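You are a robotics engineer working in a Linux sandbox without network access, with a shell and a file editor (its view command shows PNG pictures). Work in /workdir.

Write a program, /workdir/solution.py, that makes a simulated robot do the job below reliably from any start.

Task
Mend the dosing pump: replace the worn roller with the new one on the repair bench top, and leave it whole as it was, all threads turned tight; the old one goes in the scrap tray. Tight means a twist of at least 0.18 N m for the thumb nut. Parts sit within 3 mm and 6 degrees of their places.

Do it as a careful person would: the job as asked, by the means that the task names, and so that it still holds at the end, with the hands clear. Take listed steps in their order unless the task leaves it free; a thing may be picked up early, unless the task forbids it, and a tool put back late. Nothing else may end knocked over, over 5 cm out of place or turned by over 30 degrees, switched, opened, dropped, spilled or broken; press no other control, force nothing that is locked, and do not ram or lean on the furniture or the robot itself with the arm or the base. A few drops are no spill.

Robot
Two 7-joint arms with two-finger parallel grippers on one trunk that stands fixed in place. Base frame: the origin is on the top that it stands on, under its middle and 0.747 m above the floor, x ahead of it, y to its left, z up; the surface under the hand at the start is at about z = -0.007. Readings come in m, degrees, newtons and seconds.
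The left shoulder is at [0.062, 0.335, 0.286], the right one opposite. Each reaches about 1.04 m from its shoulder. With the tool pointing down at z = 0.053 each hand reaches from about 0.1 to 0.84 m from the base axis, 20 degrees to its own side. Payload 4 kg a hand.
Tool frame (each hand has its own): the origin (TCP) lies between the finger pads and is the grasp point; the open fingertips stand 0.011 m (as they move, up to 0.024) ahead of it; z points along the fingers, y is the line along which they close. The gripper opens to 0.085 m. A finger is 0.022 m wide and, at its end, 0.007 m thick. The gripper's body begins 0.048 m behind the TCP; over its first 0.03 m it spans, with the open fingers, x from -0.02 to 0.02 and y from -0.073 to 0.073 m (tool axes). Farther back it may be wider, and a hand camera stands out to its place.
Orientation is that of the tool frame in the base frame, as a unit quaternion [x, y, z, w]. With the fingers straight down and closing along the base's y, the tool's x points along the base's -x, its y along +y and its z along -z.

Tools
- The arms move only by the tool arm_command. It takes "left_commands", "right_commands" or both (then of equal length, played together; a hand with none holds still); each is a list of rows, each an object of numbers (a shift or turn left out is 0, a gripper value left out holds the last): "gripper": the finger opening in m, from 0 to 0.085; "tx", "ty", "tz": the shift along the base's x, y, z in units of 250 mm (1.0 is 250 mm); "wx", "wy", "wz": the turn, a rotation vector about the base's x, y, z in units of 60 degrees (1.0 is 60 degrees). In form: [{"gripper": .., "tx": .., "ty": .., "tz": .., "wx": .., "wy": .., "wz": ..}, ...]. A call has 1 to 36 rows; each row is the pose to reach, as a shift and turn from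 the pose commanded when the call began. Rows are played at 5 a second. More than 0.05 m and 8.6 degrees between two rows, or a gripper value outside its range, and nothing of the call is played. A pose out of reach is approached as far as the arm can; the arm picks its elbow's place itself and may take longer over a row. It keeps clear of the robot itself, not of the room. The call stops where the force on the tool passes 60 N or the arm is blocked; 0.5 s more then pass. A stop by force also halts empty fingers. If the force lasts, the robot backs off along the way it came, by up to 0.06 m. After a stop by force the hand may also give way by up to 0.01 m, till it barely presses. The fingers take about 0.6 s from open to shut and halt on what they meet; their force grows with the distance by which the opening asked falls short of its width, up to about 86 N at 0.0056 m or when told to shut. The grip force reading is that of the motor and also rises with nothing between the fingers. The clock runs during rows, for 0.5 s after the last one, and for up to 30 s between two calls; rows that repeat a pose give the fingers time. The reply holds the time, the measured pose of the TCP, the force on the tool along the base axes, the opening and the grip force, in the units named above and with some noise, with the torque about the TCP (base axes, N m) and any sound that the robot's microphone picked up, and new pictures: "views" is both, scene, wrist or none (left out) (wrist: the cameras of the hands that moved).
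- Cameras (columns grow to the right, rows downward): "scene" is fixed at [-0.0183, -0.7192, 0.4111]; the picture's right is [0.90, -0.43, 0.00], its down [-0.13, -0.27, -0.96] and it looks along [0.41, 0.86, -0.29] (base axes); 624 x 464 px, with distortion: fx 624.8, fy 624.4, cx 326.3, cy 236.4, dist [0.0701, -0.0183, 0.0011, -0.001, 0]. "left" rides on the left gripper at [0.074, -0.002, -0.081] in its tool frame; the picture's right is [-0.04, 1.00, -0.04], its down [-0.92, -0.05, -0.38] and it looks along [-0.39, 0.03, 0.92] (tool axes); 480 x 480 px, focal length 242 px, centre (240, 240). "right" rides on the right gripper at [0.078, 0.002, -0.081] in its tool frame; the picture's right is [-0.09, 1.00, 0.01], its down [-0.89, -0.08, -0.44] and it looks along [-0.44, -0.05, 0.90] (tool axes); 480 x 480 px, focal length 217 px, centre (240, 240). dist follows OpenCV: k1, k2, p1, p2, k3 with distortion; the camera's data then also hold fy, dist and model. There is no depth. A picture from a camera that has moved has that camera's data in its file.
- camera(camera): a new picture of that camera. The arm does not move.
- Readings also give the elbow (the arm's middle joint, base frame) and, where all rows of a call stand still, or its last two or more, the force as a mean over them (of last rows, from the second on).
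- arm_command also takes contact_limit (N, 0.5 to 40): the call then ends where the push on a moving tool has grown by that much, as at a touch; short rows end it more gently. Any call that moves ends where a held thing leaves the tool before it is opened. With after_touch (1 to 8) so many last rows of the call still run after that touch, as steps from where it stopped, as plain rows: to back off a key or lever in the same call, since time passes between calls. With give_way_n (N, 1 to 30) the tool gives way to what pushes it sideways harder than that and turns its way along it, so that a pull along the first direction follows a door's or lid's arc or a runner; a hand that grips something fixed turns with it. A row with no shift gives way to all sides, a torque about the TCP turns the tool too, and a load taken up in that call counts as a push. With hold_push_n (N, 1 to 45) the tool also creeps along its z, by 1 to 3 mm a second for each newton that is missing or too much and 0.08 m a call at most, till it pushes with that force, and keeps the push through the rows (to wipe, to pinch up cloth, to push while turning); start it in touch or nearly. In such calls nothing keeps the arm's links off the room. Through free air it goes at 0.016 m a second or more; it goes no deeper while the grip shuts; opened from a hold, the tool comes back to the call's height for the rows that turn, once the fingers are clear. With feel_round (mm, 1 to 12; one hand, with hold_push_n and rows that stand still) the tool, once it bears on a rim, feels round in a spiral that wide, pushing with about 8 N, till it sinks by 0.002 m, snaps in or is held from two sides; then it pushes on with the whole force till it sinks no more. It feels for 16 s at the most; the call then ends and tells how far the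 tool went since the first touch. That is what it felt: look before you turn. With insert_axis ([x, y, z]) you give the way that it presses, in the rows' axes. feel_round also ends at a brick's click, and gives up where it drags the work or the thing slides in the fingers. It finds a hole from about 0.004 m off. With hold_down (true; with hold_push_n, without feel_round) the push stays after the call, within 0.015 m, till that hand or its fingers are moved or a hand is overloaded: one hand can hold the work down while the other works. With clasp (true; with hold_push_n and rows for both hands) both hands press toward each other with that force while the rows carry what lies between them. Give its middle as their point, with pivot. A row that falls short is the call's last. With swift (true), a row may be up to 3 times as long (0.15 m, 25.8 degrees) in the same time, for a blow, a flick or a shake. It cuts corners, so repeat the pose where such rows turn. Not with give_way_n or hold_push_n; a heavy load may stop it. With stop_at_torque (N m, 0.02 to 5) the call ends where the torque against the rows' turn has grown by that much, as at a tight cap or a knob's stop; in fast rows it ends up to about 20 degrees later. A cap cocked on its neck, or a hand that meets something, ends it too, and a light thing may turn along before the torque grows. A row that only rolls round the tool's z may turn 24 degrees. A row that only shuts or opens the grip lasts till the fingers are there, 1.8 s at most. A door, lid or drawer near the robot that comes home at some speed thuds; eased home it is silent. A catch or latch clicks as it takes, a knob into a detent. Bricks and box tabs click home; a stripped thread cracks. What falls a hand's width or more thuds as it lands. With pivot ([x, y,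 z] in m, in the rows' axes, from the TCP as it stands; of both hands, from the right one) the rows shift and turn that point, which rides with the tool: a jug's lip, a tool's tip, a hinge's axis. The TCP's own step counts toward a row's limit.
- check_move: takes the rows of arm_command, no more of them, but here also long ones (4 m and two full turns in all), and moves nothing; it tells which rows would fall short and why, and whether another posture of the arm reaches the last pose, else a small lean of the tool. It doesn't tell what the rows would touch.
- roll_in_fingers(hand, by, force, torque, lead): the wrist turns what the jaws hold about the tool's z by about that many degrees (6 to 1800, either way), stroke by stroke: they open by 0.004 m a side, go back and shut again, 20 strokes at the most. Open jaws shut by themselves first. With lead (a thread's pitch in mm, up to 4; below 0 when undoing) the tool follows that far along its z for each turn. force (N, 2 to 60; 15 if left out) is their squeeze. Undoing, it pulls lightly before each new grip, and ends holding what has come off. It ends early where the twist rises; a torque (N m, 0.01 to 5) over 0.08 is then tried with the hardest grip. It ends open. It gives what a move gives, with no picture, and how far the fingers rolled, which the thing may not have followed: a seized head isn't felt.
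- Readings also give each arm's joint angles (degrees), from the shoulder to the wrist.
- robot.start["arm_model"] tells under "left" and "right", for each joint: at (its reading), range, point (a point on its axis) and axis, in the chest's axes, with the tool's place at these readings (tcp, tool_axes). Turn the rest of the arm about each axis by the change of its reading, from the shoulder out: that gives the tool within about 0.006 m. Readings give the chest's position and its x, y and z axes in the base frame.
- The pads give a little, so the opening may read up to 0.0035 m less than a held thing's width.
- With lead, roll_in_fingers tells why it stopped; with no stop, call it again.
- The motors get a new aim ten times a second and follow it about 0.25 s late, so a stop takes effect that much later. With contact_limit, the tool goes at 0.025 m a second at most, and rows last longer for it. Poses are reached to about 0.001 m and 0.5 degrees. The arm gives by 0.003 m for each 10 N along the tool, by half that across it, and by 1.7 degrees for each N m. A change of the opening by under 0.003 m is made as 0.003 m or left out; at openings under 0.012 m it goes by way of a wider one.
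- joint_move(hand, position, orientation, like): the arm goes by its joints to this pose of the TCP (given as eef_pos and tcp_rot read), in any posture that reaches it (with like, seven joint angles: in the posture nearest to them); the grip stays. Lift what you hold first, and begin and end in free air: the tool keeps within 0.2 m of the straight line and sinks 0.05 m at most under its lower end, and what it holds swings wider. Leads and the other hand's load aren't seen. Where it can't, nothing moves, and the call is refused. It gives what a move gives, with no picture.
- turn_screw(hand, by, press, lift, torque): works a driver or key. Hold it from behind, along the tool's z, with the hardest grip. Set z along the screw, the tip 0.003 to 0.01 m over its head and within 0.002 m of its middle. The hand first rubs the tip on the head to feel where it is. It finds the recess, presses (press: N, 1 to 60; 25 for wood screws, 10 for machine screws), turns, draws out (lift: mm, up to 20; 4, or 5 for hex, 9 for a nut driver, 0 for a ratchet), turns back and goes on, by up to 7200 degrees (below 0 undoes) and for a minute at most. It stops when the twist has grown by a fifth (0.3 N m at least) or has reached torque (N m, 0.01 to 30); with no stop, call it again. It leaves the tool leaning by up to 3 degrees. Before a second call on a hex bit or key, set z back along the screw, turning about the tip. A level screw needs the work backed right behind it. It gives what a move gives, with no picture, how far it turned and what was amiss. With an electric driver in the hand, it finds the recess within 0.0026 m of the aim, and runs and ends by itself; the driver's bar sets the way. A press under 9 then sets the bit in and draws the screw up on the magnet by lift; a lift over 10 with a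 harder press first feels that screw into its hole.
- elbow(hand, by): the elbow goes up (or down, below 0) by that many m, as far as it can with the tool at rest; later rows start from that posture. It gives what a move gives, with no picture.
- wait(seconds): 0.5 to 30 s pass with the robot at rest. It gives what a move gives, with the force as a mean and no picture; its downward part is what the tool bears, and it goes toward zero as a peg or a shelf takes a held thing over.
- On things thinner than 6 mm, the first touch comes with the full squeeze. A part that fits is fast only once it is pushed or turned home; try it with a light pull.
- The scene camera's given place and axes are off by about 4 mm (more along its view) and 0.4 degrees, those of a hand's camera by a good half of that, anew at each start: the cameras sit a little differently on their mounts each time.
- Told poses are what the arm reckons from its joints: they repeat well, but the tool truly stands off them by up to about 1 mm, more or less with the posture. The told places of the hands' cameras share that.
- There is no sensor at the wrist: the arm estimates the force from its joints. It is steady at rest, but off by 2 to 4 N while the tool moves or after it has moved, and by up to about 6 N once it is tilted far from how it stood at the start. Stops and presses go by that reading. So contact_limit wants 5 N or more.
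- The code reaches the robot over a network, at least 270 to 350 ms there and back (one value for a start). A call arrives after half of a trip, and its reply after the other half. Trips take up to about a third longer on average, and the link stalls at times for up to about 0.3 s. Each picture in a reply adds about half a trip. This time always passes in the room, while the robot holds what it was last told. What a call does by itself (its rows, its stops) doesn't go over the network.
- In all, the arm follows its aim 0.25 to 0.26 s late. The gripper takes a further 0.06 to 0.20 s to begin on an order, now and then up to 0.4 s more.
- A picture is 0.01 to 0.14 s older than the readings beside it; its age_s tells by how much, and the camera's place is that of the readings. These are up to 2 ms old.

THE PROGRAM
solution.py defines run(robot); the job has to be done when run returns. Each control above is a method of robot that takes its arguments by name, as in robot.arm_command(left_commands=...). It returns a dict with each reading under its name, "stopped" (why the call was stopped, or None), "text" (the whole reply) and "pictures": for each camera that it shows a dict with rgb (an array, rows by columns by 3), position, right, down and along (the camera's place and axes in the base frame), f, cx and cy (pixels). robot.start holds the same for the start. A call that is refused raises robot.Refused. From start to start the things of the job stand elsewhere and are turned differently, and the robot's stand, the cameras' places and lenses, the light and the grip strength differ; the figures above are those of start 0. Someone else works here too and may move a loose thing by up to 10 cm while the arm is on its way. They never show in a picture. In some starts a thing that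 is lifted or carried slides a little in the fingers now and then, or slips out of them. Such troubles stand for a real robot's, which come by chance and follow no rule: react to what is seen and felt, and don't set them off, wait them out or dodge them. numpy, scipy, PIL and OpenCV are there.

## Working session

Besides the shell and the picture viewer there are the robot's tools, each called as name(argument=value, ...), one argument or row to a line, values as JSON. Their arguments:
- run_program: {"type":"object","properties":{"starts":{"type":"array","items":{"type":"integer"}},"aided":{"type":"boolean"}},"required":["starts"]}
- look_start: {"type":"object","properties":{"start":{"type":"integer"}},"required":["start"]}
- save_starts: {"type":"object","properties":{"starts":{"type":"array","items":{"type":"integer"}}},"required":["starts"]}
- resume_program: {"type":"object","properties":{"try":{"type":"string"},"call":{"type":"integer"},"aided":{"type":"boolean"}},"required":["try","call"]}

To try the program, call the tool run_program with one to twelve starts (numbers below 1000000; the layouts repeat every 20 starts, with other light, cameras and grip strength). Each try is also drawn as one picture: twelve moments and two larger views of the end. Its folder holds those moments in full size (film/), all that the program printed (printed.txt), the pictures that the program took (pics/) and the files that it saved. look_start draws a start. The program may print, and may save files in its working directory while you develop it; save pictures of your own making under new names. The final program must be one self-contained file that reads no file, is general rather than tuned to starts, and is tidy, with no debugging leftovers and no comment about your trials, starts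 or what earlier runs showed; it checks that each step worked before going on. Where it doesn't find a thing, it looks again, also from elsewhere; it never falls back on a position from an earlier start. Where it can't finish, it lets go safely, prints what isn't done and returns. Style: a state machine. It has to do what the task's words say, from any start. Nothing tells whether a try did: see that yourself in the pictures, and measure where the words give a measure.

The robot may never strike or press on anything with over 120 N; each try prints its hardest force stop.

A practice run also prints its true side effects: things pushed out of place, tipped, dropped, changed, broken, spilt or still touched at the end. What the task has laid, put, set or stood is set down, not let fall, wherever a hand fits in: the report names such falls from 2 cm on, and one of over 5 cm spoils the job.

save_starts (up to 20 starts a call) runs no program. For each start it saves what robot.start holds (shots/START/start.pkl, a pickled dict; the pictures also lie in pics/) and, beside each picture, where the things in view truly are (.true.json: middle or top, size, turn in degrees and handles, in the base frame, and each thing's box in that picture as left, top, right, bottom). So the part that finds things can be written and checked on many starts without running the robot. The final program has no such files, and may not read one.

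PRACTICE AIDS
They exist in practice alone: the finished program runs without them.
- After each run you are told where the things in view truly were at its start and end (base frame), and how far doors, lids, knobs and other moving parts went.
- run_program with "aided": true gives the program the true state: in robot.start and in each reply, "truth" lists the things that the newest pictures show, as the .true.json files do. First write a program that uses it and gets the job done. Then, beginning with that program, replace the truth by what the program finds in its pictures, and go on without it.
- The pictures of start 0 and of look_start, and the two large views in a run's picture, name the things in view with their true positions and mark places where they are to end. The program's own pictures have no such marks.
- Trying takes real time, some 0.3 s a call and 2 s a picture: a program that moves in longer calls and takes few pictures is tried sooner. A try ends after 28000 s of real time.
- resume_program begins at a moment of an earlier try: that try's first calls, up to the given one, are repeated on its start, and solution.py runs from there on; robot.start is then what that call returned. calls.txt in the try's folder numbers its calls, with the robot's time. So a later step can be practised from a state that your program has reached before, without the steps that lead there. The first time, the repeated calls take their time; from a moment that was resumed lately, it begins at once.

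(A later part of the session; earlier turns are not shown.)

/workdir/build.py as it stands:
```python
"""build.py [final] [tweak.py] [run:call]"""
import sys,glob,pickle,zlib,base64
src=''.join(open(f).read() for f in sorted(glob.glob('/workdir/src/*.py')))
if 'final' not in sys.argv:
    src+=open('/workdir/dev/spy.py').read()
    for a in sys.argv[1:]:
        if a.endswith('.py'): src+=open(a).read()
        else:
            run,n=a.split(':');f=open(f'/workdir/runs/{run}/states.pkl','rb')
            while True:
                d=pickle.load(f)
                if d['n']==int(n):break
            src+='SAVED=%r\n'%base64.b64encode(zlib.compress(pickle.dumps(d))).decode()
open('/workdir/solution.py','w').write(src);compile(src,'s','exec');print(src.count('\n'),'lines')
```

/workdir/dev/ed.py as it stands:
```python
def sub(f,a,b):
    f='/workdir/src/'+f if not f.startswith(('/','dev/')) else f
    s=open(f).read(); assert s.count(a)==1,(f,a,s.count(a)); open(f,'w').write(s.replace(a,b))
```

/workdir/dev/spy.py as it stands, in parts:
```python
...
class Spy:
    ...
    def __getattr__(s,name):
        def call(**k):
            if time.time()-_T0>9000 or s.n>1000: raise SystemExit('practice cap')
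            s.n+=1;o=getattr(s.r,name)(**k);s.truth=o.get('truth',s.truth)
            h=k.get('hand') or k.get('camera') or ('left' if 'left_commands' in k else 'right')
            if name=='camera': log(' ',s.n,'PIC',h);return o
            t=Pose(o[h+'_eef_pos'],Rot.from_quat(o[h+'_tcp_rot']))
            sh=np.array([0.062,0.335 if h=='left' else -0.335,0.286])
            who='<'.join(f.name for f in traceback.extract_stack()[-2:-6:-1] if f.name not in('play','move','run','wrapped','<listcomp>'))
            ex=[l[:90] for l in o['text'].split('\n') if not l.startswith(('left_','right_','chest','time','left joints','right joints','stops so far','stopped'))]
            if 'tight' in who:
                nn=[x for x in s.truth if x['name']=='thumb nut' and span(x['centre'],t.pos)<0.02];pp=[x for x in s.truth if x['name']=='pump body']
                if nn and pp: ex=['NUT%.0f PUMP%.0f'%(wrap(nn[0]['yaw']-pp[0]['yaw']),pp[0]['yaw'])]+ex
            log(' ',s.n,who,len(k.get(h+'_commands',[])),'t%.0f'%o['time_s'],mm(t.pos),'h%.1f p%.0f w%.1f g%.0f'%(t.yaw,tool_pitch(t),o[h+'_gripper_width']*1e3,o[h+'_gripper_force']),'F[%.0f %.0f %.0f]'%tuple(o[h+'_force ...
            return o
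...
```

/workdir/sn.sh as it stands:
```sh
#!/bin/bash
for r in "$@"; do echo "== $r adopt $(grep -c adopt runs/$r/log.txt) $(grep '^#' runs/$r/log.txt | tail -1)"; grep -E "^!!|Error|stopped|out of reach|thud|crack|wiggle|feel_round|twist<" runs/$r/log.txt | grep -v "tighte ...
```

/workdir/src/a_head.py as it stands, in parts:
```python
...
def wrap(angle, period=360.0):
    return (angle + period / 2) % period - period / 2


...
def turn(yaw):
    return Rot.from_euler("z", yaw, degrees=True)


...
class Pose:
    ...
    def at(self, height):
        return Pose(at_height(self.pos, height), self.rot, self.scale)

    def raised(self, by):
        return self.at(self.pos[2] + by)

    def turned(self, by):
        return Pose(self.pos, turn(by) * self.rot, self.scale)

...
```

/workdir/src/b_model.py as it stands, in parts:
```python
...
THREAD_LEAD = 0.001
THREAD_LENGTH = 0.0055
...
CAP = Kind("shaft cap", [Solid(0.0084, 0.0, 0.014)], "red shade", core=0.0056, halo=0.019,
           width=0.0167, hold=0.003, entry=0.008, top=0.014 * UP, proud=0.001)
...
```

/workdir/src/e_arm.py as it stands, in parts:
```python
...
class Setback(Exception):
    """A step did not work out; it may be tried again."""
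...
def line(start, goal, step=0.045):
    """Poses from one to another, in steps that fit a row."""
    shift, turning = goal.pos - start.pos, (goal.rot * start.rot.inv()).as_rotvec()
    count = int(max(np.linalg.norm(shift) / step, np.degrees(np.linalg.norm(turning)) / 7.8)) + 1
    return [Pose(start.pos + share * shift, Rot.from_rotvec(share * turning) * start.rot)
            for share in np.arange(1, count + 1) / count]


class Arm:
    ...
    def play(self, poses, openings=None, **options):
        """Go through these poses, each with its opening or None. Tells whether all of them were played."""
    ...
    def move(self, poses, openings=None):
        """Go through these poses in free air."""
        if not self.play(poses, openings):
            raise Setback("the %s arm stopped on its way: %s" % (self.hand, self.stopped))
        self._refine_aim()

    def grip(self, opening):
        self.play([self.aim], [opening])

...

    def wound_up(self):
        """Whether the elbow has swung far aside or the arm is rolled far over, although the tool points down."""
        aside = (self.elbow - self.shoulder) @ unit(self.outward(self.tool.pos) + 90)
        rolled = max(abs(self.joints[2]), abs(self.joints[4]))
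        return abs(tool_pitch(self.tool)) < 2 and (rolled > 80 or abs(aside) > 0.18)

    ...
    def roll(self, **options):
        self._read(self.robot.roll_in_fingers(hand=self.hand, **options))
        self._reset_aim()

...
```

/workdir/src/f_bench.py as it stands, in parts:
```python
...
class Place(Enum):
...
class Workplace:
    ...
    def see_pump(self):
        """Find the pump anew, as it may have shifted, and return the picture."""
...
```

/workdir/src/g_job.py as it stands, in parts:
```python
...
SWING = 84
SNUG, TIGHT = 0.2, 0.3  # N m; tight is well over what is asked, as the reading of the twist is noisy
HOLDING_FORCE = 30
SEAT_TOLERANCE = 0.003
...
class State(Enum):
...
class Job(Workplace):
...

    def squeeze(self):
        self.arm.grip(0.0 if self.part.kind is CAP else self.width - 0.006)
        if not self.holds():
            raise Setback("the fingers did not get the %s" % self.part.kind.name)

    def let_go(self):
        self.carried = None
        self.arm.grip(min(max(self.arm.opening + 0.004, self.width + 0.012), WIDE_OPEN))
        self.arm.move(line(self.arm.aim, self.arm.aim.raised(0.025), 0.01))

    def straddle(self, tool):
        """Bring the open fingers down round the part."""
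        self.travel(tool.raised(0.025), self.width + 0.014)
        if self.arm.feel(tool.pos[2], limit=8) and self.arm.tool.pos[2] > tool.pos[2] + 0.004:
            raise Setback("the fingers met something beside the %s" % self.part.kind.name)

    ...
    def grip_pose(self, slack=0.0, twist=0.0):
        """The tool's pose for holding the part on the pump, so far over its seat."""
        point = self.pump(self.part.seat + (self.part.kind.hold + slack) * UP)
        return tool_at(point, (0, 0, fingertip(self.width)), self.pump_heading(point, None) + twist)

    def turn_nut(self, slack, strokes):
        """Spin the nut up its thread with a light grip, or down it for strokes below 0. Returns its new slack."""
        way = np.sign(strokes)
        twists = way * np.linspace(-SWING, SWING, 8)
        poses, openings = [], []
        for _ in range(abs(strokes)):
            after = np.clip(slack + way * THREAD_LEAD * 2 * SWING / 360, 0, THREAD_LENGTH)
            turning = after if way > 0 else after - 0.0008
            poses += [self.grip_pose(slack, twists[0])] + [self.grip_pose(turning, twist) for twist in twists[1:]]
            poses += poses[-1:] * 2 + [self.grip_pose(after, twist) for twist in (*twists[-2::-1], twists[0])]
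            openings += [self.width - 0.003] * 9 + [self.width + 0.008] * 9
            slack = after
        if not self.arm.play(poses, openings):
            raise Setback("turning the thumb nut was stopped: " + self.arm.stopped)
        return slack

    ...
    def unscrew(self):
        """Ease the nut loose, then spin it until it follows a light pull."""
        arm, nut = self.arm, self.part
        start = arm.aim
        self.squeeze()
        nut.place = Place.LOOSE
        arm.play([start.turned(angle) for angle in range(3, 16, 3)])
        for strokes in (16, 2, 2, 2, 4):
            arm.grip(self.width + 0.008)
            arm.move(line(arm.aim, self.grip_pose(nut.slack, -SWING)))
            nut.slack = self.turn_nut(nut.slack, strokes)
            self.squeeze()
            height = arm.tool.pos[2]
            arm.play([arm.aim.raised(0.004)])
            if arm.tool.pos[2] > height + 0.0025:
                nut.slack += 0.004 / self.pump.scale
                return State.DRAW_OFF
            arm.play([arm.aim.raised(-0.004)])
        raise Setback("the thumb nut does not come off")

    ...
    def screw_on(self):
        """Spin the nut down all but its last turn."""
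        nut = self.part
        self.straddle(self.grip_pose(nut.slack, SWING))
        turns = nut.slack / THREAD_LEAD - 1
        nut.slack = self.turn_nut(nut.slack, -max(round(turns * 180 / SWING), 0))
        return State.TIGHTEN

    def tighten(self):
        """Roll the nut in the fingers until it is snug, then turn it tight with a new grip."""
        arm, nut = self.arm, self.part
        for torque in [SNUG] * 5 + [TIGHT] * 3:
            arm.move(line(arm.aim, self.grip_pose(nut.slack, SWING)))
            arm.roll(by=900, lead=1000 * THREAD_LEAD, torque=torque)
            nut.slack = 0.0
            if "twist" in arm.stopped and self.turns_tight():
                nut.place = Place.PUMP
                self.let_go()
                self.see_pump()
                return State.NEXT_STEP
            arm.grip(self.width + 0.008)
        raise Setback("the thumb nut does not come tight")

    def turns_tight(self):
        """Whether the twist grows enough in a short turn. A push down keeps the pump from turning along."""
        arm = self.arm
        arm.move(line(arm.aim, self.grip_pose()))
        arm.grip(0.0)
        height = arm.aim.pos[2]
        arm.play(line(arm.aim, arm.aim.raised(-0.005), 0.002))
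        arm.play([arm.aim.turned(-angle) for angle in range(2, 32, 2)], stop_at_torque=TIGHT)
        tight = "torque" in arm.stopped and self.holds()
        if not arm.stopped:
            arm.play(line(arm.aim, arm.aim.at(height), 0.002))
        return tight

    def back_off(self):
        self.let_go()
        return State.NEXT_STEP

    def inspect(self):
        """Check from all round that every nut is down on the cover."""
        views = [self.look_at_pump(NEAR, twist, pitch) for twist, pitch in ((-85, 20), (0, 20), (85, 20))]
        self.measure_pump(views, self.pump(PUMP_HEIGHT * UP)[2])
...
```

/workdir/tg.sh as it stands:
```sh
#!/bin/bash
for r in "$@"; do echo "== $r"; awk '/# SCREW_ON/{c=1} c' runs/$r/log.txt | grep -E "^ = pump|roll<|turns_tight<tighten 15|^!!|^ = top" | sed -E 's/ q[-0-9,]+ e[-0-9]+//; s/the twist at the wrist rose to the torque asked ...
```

```bash
cd /workdir && cat > /tmp/e.py <<'E'
exec(open('/workdir/dev/ed.py').read())
s=open('src/g_job.py').read()
a=s.index('    def tighten');b=s.index('    def back_off')
s=s[:a]+'''    def tighten(self):
        """Roll the nut in the fingers until it is snug, then turn it on until it proves tight.

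        It does so when the twist grows enough, when it takes the pressed pump along, or when the hardest grip slips on
        it for the third time.
        """
        arm, nut, firm_turns = self.arm, self.part, 0
        for _ in range(7):
            arm.move(line(arm.aim, self.grip_pose(nut.slack, SWING)))
            arm.roll(by=720, lead=1000 * THREAD_LEAD, torque=SNUG)
            nut.slack = 0.0
            if "twist" in arm.stopped:
                yaw, firm_turns = self.pump.yaw, firm_turns + 1
                resisted = self.turn_firmly()
                self.see_pump()
                if resisted or wrap(yaw - self.pump.yaw) > 3 or firm_turns == 3:
                    nut.place = Place.PUMP
                    return State.NEXT_STEP
                self.straddle(self.grip_pose(twist=SWING))
        raise Setback("the thumb nut does not come tight")

    def turn_firmly(self):
        """Turn the snug nut on with the hardest grip, and let go. Tells whether the twist grew enough."""
        arm, start = self.arm, self.grip_pose()
        least, most = FIRM_TURN
        arm.move(line(arm.aim, start))
        self.squeeze(hardest=True)
        resisted = "torque" in arm.wrench(-most, stop_at_torque=TIGHT)
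        lacking = least - wrap(start.yaw - arm.aim.yaw)
        if lacking > 0:
            arm.wrench(-lacking)
        self.let_go()
        return resisted

'''+s[b:]
s=s.replace('SNUG, TIGHT = 0.2, 0.3  # N m; tight is well over what is asked, as the reading of the twist is noisy\n',
 'SNUG, TIGHT = 0.12, 0.3  # N m; tight is well over what is asked, as the reading of the twist is noisy\nFIRM_TURN = (16, 26)\n')
open('src/g_job.py','w').write(s)
sub('g_job.py','''    def squeeze(self):
        self.arm.grip(0.0 if self.part.kind is CAP else self.width - 0.006)''','''    def squeeze(self, hardest=False):
        self.arm.grip(0.0 if hardest or self.part.kind is CAP else self.width - 0.006)''')
sub('g_job.py','''        start = arm.aim
        self.squeeze()
        nut.place = Place.LOOSE
        arm.play([start.turned(angle) for angle in range(3, 16, 3)])
''','''        self.squeeze(hardest=True)
        nut.place = Place.LOOSE
        arm.wrench(60)
''')
sub('g_job.py','2 * SWING / 360, 0, THREAD_LENGTH)','2 * SWING / 360, min(slack, 0), max(slack, THREAD_LENGTH))')
sub('e_arm.py','''    def wound_up(self):''','''    def wrench(self, by, **options):
        """Turn the grip slowly while pushing down, so that the work does not turn along. Tells why it stopped."""
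        self.play(line(self.aim, self.aim.raised(-0.011), 0.003))
        self.play([self.aim.turned(angle) for angle in np.linspace(0, by, 2 + int(abs(by) / 2))[1:]], **options)
        stopped = self.stopped
        self.play(line(self.aim, self.aim.at(self.tool.pos[2]), 0.003))
        return stopped

    def wound_up(self):''')
sub('dev/spy.py',"if 'tight' in who:","if 'tight' in who or 'wrench' in who:")
E
python3 /tmp/e.py; sed -i 's/turns_tight<tighten 15/wrench<[a-z_<]* ([5-9]|[1-9][0-9]) /; s/s\/turns_tight<tighten\/TT\//s\/wrench<turn_firmly<tighten\/W\//' tg.sh; echo "def print(*a): log('!!',*a)" > dev/quiet.py; python3 build.py dev/quiet.py; awk 'length>120' src/*.py
```

```text
1696 lines
```

```bash
cd /workdir && python3 - <<'E'
exec(open('/workdir/dev/ed.py').read())
sub('g_job.py','turns = nut.slack / THREAD_LEAD - 1\n','turns = nut.slack / THREAD_LEAD - 1.3\n')
sub('g_job.py','Spin the nut down all but its last turn.','Spin the nut down until a good turn is left.')
E
python3 build.py dev/quiet.py
```

```text
1696 lines
```

run_program(
  starts=[25,33,37,38,34,39],
  aided=true,
)

```text
start 25: the program ran to its end; ended at 1312 s after 387 calls; force stops 0; side effects: none; picture: runs/027_start25/film.png
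truly, at the start (base frame, m): roller middle [0.467, -0.093, 0.012], turned 169.0 degrees; roller middle [0.517, 0.037, 0.082], turned -167.0 degrees; roller middle [0.563, 0.048, 0.082], turned -167.0 degrees; rotor plate middle [0.536, 0.063, 0.105], turned -167.0 degrees; pump cover middle [0.54, 0.043, 0.106], turned -167.0 degrees; shaft cap middle [0.537, 0.056, 0.122], turned -167.0 degrees; thumb nut middle [0.552, -0.01, 0.106], turned -110.0 degrees; thumb nut middle [0.587, 0.102, 0.107], turned 72.0 degrees; thumb nut middle [0.472, 0.076, 0.105], turned -167.0 degrees; worn roller middle [0.531, 0.083, 0.082], turned -167.0 degrees; head scrap top [0.733, 0.086, 0.002], turned -164.0 degrees; leaflet middle [0.471, -0.252, 0.141], turned 177.0 degrees; pump body middle [0.537, 0.057, 0.061], turned -167.0 degrees
truly, at the end (base frame, m): roller middle [0.548, 0.094, 0.082], turned 112.0 degrees; roller middle [0.525, 0.052, 0.082], turned -178.0 degrees; roller middle [0.572, 0.054, 0.082], turned -178.0 degrees; rotor plate middle [0.548, 0.074, 0.105], turned -178.0 degrees; pump cover middle [0.549, 0.054, 0.106], turned -179.0 degrees; shaft cap middle [0.548, 0.067, 0.122], turned 101.0 degrees; thumb nut middle [0.55, -0.001, 0.105], turned -11.0 degrees; thumb nut middle [0.606, 0.102, 0.105], turned 159.0 degrees; thumb nut middle [0.489, 0.1, 0.105], turned -74.0 degrees; worn roller middle [0.745, 0.082, 0.016], turned -108.0 degrees; head scrap top [0.734, 0.085, 0.002], turned -164.0 degrees; pump body middle [0.548, 0.069, 0.061], turned -179.0 degrees

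start 33: the program ran to its end; ended at 1370 s after 400 calls; force stops 0; side effects: none; picture: runs/027_start33/film.png
truly, at the start (base frame, m): roller middle [0.285, 0.078, 0.006], turned 20.0 degrees; roller middle [0.477, 0.024, 0.071], turned 157.0 degrees; roller middle [0.518, 0.006, 0.071], turned 157.0 degrees; rotor plate middle [0.505, 0.033, 0.092], turned 157.0 degrees; pump cover middle [0.498, 0.016, 0.093], turned 157.0 degrees; shaft cap middle [0.503, 0.027, 0.108], turned 157.0 degrees; thumb nut middle [0.478, -0.031, 0.094], turned -77.0 degrees; thumb nut middle [0.566, 0.034, 0.092], turned 157.0 degrees; thumb nut middle [0.465, 0.078, 0.093], turned 59.0 degrees; worn roller middle [0.513, 0.051, 0.071], turned 157.0 degrees; head scrap top [0.767, -0.017, -0.003], turned -167.0 degrees; leaflet middle [0.439, -0.294, 0.121], turned 170.0 degrees; pump body middle [0.503, 0.028, 0.051], turned 157.0 degrees
truly, at the end (base frame, m): roller middle [0.516, 0.046, 0.071], turned -44.0 degrees; roller middle [0.479, 0.02, 0.071], turned 156.0 degrees; roller middle [0.52, 0.002, 0.071], turned 156.0 degrees; rotor plate middle [0.508, 0.028, 0.092], turned 156.0 degrees; pump cover middle [0.5, 0.013, 0.093], turned 156.0 degrees; shaft cap middle [0.505, 0.023, 0.108], turned 73.0 degrees; thumb nut middle [0.479, -0.035, 0.092], turned 21.0 degrees; thumb nut middle [0.568, 0.029, 0.092], turned -95.0 degrees; thumb nut middle [0.468, 0.074, 0.092], turned 176.0 degrees; worn roller middle [0.774, -0.021, 0.01], turned -117.0 degrees; head scrap top [0.768, -0.017, -0.003], turned -167.0 degrees; pump body middle [0.506, 0.024, 0.051], turned 156.0 degrees; leaflet middle [0.41, -0.587, 0.121], turned -3.0 degrees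; brass piston middle [0.228, -0.834, 0.015], turned -3.0 degrees

start 37: the program ran to its end; ended at 1292 s after 387 calls; force stops 0; side effects: none; picture: runs/027_start37/film.png
truly, at the start (base frame, m): roller middle [0.554, -0.136, 0.005], turned 47.0 degrees; roller middle [0.527, 0.008, 0.075], turned 6.0 degrees; roller middle [0.48, 0.003, 0.075], turned 6.0 degrees; rotor plate middle [0.505, -0.015, 0.097], turned 6.0 degrees; pump cover middle [0.503, 0.004, 0.099], turned 6.0 degrees; shaft cap middle [0.505, -0.008, 0.114], turned 6.0 degrees; thumb nut middle [0.497, 0.059, 0.098], turned 6.0 degrees; thumb nut middle [0.45, -0.048, 0.099], turned 92.0 degrees; thumb nut middle [0.566, -0.036, 0.098], turned 6.0 degrees; worn roller middle [0.508, -0.036, 0.075], turned 6.0 degrees; head scrap top [0.199, -0.098, -0.004], turned -33.0 degrees; pump body middle [0.505, -0.01, 0.054], turned 6.0 degrees; scrap tray middle [0.199, -0.098, 0.007], turned -33.0 degrees; leaflet middle [0.572, 0.305, 0.116], turned -5.0 degrees
truly, at the end (base frame, m): roller middle [0.512, -0.03, 0.075], turned 170.0 degrees; roller middle [0.529, 0.014, 0.075], turned 9.0 degrees; roller middle [0.482, 0.006, 0.075], turned 9.0 degrees; rotor plate middle [0.509, -0.01, 0.097], turned 9.0 degrees; pump cover middle [0.506, 0.008, 0.099], turned 9.0 degrees; shaft cap middle [0.508, -0.003, 0.114], turned 88.0 degrees; thumb nut middle [0.497, 0.063, 0.098], turned 121.0 degrees; thumb nut middle [0.455, -0.045, 0.098], turned -149.0 degrees; thumb nut middle [0.57, -0.028, 0.098], turned 117.0 degrees; worn roller middle [0.195, -0.104, 0.009], turned -45.0 degrees; head scrap top [0.199, -0.098, -0.004], turned -33.0 degrees; pump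 body middle [0.508, -0.005, 0.054], turned 9.0 degrees; scrap tray middle [0.199, -0.098, 0.007], turned -33.0 degrees

start 38: the program ran to its end; ended at 1338 s after 390 calls; force stops 0; side effects: none; picture: runs/027_start38/film.png
truly, at the start (base frame, m): roller middle [0.66, -0.069, 0.007], turned 27.0 degrees; roller middle [0.525, 0.009, 0.075], turned -15.0 degrees; roller middle [0.48, 0.021, 0.075], turned -15.0 degrees; rotor plate middle [0.498, -0.004, 0.096], turned -15.0 degrees; pump cover middle [0.503, 0.014, 0.098], turned -15.0 degrees; shaft cap middle [0.499, 0.002, 0.113], turned -15.0 degrees; thumb nut middle [0.517, 0.066, 0.097], turned -15.0 degrees; thumb nut middle [0.435, -0.015, 0.098], turned -110.0 degrees; thumb nut middle [0.546, -0.045, 0.097], turned -15.0 degrees; worn roller middle [0.492, -0.024, 0.075], turned -15.0 degrees; head scrap top [0.275, -0.055, -0.003], turned 55.0 degrees; leaflet middle [0.578, 0.304, 0.125], turned -10.0 degrees; pump body middle [0.499, 0.001, 0.054], turned -15.0 degrees; scrap tray middle [0.275, -0.055, 0.008], turned 55.0 degrees
truly, at the end (base frame, m): roller middle [0.492, -0.024, 0.075], turned 77.0 degrees; roller middle [0.525, 0.009, 0.075], turned -16.0 degrees; roller middle [0.481, 0.022, 0.075], turned -16.0 degrees; rotor plate middle [0.498, -0.004, 0.096], turned -16.0 degrees; pump cover middle [0.503, 0.015, 0.098], turned -16.0 degrees; shaft cap middle [0.499, 0.002, 0.113], turned 63.0 degrees; thumb nut middle [0.518, 0.066, 0.097], turned -8.0 degrees; thumb nut middle [0.435, -0.014, 0.097], turned -120.0 degrees; thumb nut middle [0.545, -0.045, 0.097], turned -15.0 degrees; worn roller middle [0.282, -0.055, 0.011], turned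 -86.0 degrees; head scrap top [0.275, -0.055, -0.003], turned 55.0 degrees; pump body middle [0.499, 0.001, 0.054], turned -16.0 degrees; leaflet middle [0.392, 0.61, 0.125], turned -164.0 degrees; scrap tray middle [0.275, -0.055, 0.008], turned 55.0 degrees; gauge holder middle [0.175, 0.82, 0.003], turned -176.0 degrees

start 34: the program ran to its end; ended at 1338 s after 383 calls; force stops 0; side effects: none; picture: runs/027_start34/film.png
truly, at the start (base frame, m): roller middle [0.371, -0.039, 0.012], turned 173.0 degrees; roller middle [0.474, -0.026, 0.082], turned -168.0 degrees; roller middle [0.521, -0.016, 0.082], turned -168.0 degrees; rotor plate middle [0.494, 0.0, 0.104], turned -168.0 degrees; pump cover middle [0.498, -0.02, 0.106], turned -168.0 degrees; shaft cap middle [0.495, -0.007, 0.122], turned -168.0 degrees; thumb nut middle [0.509, -0.074, 0.107], turned 115.0 degrees; thumb nut middle [0.546, 0.038, 0.107], turned 84.0 degrees; thumb nut middle [0.43, 0.014, 0.105], turned -168.0 degrees; worn roller middle [0.489, 0.02, 0.082], turned -168.0 degrees; head scrap top [0.718, 0.087, 0.002], turned 167.0 degrees; pump body middle [0.495, -0.006, 0.061], turned -168.0 degrees; leaflet middle [0.475, -0.299, 0.124], turned -177.0 degrees; scrap tray middle [0.718, 0.087, 0.012], turned 167.0 degrees
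truly, at the end (base frame, m): roller middle [0.49, 0.015, 0.082], turned 115.0 degrees; roller middle [0.474, -0.03, 0.082], turned -169.0 degrees; roller middle [0.521, -0.021, 0.082], turned -169.0 degrees; rotor plate middle [0.494, -0.005, 0.104], turned -170.0 degrees; pump cover middle [0.497, -0.023, 0.106], turned -169.0 degrees; shaft cap middle [0.495, -0.012, 0.122], turned 141.0 degrees; thumb nut middle [0.507, -0.078, 0.105], turned 22.0 degrees; thumb nut middle [0.546, 0.033, 0.105], turned 6.0 degrees; thumb nut middle [0.431, 0.011, 0.105], turned 108.0 degrees; worn roller middle [0.73, 0.083, 0.016], turned -111.0 degrees; head scrap top [0.719, 0.087, 0.002], turned 167.0 degrees; pump body middle [0.495, -0.01, 0.061], turned -169.0 degrees; leaflet middle [0.488, -0.631, 0.124], turned 11.0 degrees; brass piston middle [0.208, -0.858, 0.02], turned -5.0 degrees

start 39: the program ran to its end; ended at 1322 s after 404 calls; force stops 0; side effects: none; picture: runs/027_start39/film.png
truly, at the start (base frame, m): roller middle [0.791, -0.009, 0.004], turned 72.0 degrees; roller middle [0.531, -0.027, 0.067], turned -18.0 degrees; roller middle [0.49, -0.014, 0.067], turned -18.0 degrees; rotor plate middle [0.505, -0.038, 0.088], turned -18.0 degrees; pump cover middle [0.51, -0.021, 0.089], turned -18.0 degrees; shaft cap middle [0.507, -0.032, 0.103], turned -18.0 degrees; thumb nut middle [0.525, 0.027, 0.088], turned -18.0 degrees; thumb nut middle [0.446, -0.045, 0.088], turned -18.0 degrees; thumb nut middle [0.548, -0.078, 0.088], turned -18.0 degrees; worn roller middle [0.499, -0.056, 0.067], turned -18.0 degrees; head scrap top [0.291, -0.003, -0.005], turned 33.0 degrees; leaflet middle [0.472, 0.223, 0.119],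 turned -7.0 degrees; pump body middle [0.506, -0.034, 0.048], turned -18.0 degrees; scrap tray middle [0.291, -0.003, 0.006], turned 33.0 degrees
truly, at the end (base frame, m): roller middle [0.5, -0.055, 0.067], turned 119.0 degrees; roller middle [0.532, -0.026, 0.067], turned -18.0 degrees; roller middle [0.491, -0.013, 0.067], turned -18.0 degrees; rotor plate middle [0.506, -0.038, 0.088], turned -16.0 degrees; pump cover middle [0.512, -0.02, 0.089], turned -18.0 degrees; shaft cap middle [0.508, -0.032, 0.103], turned 62.0 degrees; thumb nut middle [0.526, 0.027, 0.088], turned 39.0 degrees; thumb nut middle [0.448, -0.045, 0.088], turned 54.0 degrees; thumb nut middle [0.55, -0.077, 0.088], turned 48.0 degrees; worn roller middle [0.286, -0.007, 0.008], turned -34.0 degrees; head scrap top [0.291, -0.002, -0.005], turned 33.0 degrees; pump body middle [0.507, -0.033, 0.048], turned -18.0 degrees; scrap tray middle [0.291, -0.002, 0.006], turned 33.0 degrees; leaflet middle [0.472, 0.582, 0.119], turned 178.0 degrees; leaflet middle [0.472, 0.223, 0.119], turned -7.0 degrees
```

```bash
cd /workdir; sed -i 's/|wiggle|feel_round|twist<//' sn.sh; N=8 ./sn.sh $(ls runs | grep ^027); for r in runs/027*; do echo $r $(grep -c "# HOLD" $r/log.txt) $(grep -E "roll<|let_go<turn_firmly" $r/log.txt | grep -v " grip<" | sed -E 's/^ +[0-9]+ (.).*(NUT[-0-9]+) PUMP([-0-9]+).*/\1\2,\3/; s/NUT//' | cut -c1-20); done
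```

```text
== 027_start25 adopt 3 # WITHDRAW thumb nut call 386 real 1935
  274 feel_round<work_in<fit 5 t820 [588.4 101.3 144.6] h-24.1 p0 w25.9 g43 F[1 0 4] T0.11 q18,44,-11,71,8,65,-5 e3 stopped in row 5 (left hand): it s
!! The pump is mended and the worn roller is scrapped.
== 027_start33 adopt 3 # WITHDRAW thumb nut call 399 real 1864
!! The pump is mended and the worn roller is scrapped.
== 027_start34 adopt 3 # WITHDRAW thumb nut call 382 real 1981
!! The pump is mended and the worn roller is scrapped.
== 027_start37 adopt 2 # WITHDRAW thumb nut call 386 real 1844
  196 feel_round<work_in<fit 5 t667 [508.9 -35.5 99.3] h97.2 p-0 w20.9 g35 F[-0 -1 1] T0.12 q45,43,20,85,-16,55,77 e6 stopped in row 5 (right hand): i
!! The pump is mended and the worn roller is scrapped.
== 027_start38 adopt 2 # WITHDRAW thumb nut call 389 real 1940
  213 feel_round<work_in<fit 5 t704 [499.0 0.6 120.0] h36.2 p2 w21.1 g28 F[0 1 -2] T-0.17 q56,44,34,83,-28,59,20 e9 stopped in row 5 (right hand): it 
!! The pump is mended and the worn roller is scrapped.
== 027_start39 adopt 3 # WITHDRAW thumb nut call 403 real 1875
  232 feel_round<work_in<fit 5 t742 [507.3 -33.4 110.4] h32.9 p0 w20.0 g26 F[-0 1 -3] T-0.01 q48,43,24,84,-19,57,14 e7 stopped in row 5 (right hand): 
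!! The pump is mended and the worn roller is scrapped.
runs/027_start25 0 r-12,-172 303 let_go<turn_fi r125,-177 342 let_go<turn_fi r-180,-174 378 let_go<turn_fi
runs/027_start33 0 r123,157 300 let_go<turn_fi r36,156 339 let_go<turn_fi r-99,156 375 let_go<turn_fi r-124,156 391 let_go<turn_fi
runs/027_start34 0 r-170,-168 299 let_go<turn_fi r-69,-168 338 let_go<turn_fi r-153,-168 374 let_go<turn_fi
runs/027_start37 0 r-144,7 303 let_go<turn_fi r125,7 340 let_go<turn_fi r127,8 378 let_go<turn_fi
runs/027_start38 0 r-90,-16 301 let_go<turn_fi r17,-16 340 let_go<turn_fi r22,-16 381 let_go<turn_fi
runs/027_start39 0 r78,-18 317 let_go<turn_fi r76,-17 357 let_go<turn_fi r72,-18 395 let_go<turn_fi
```

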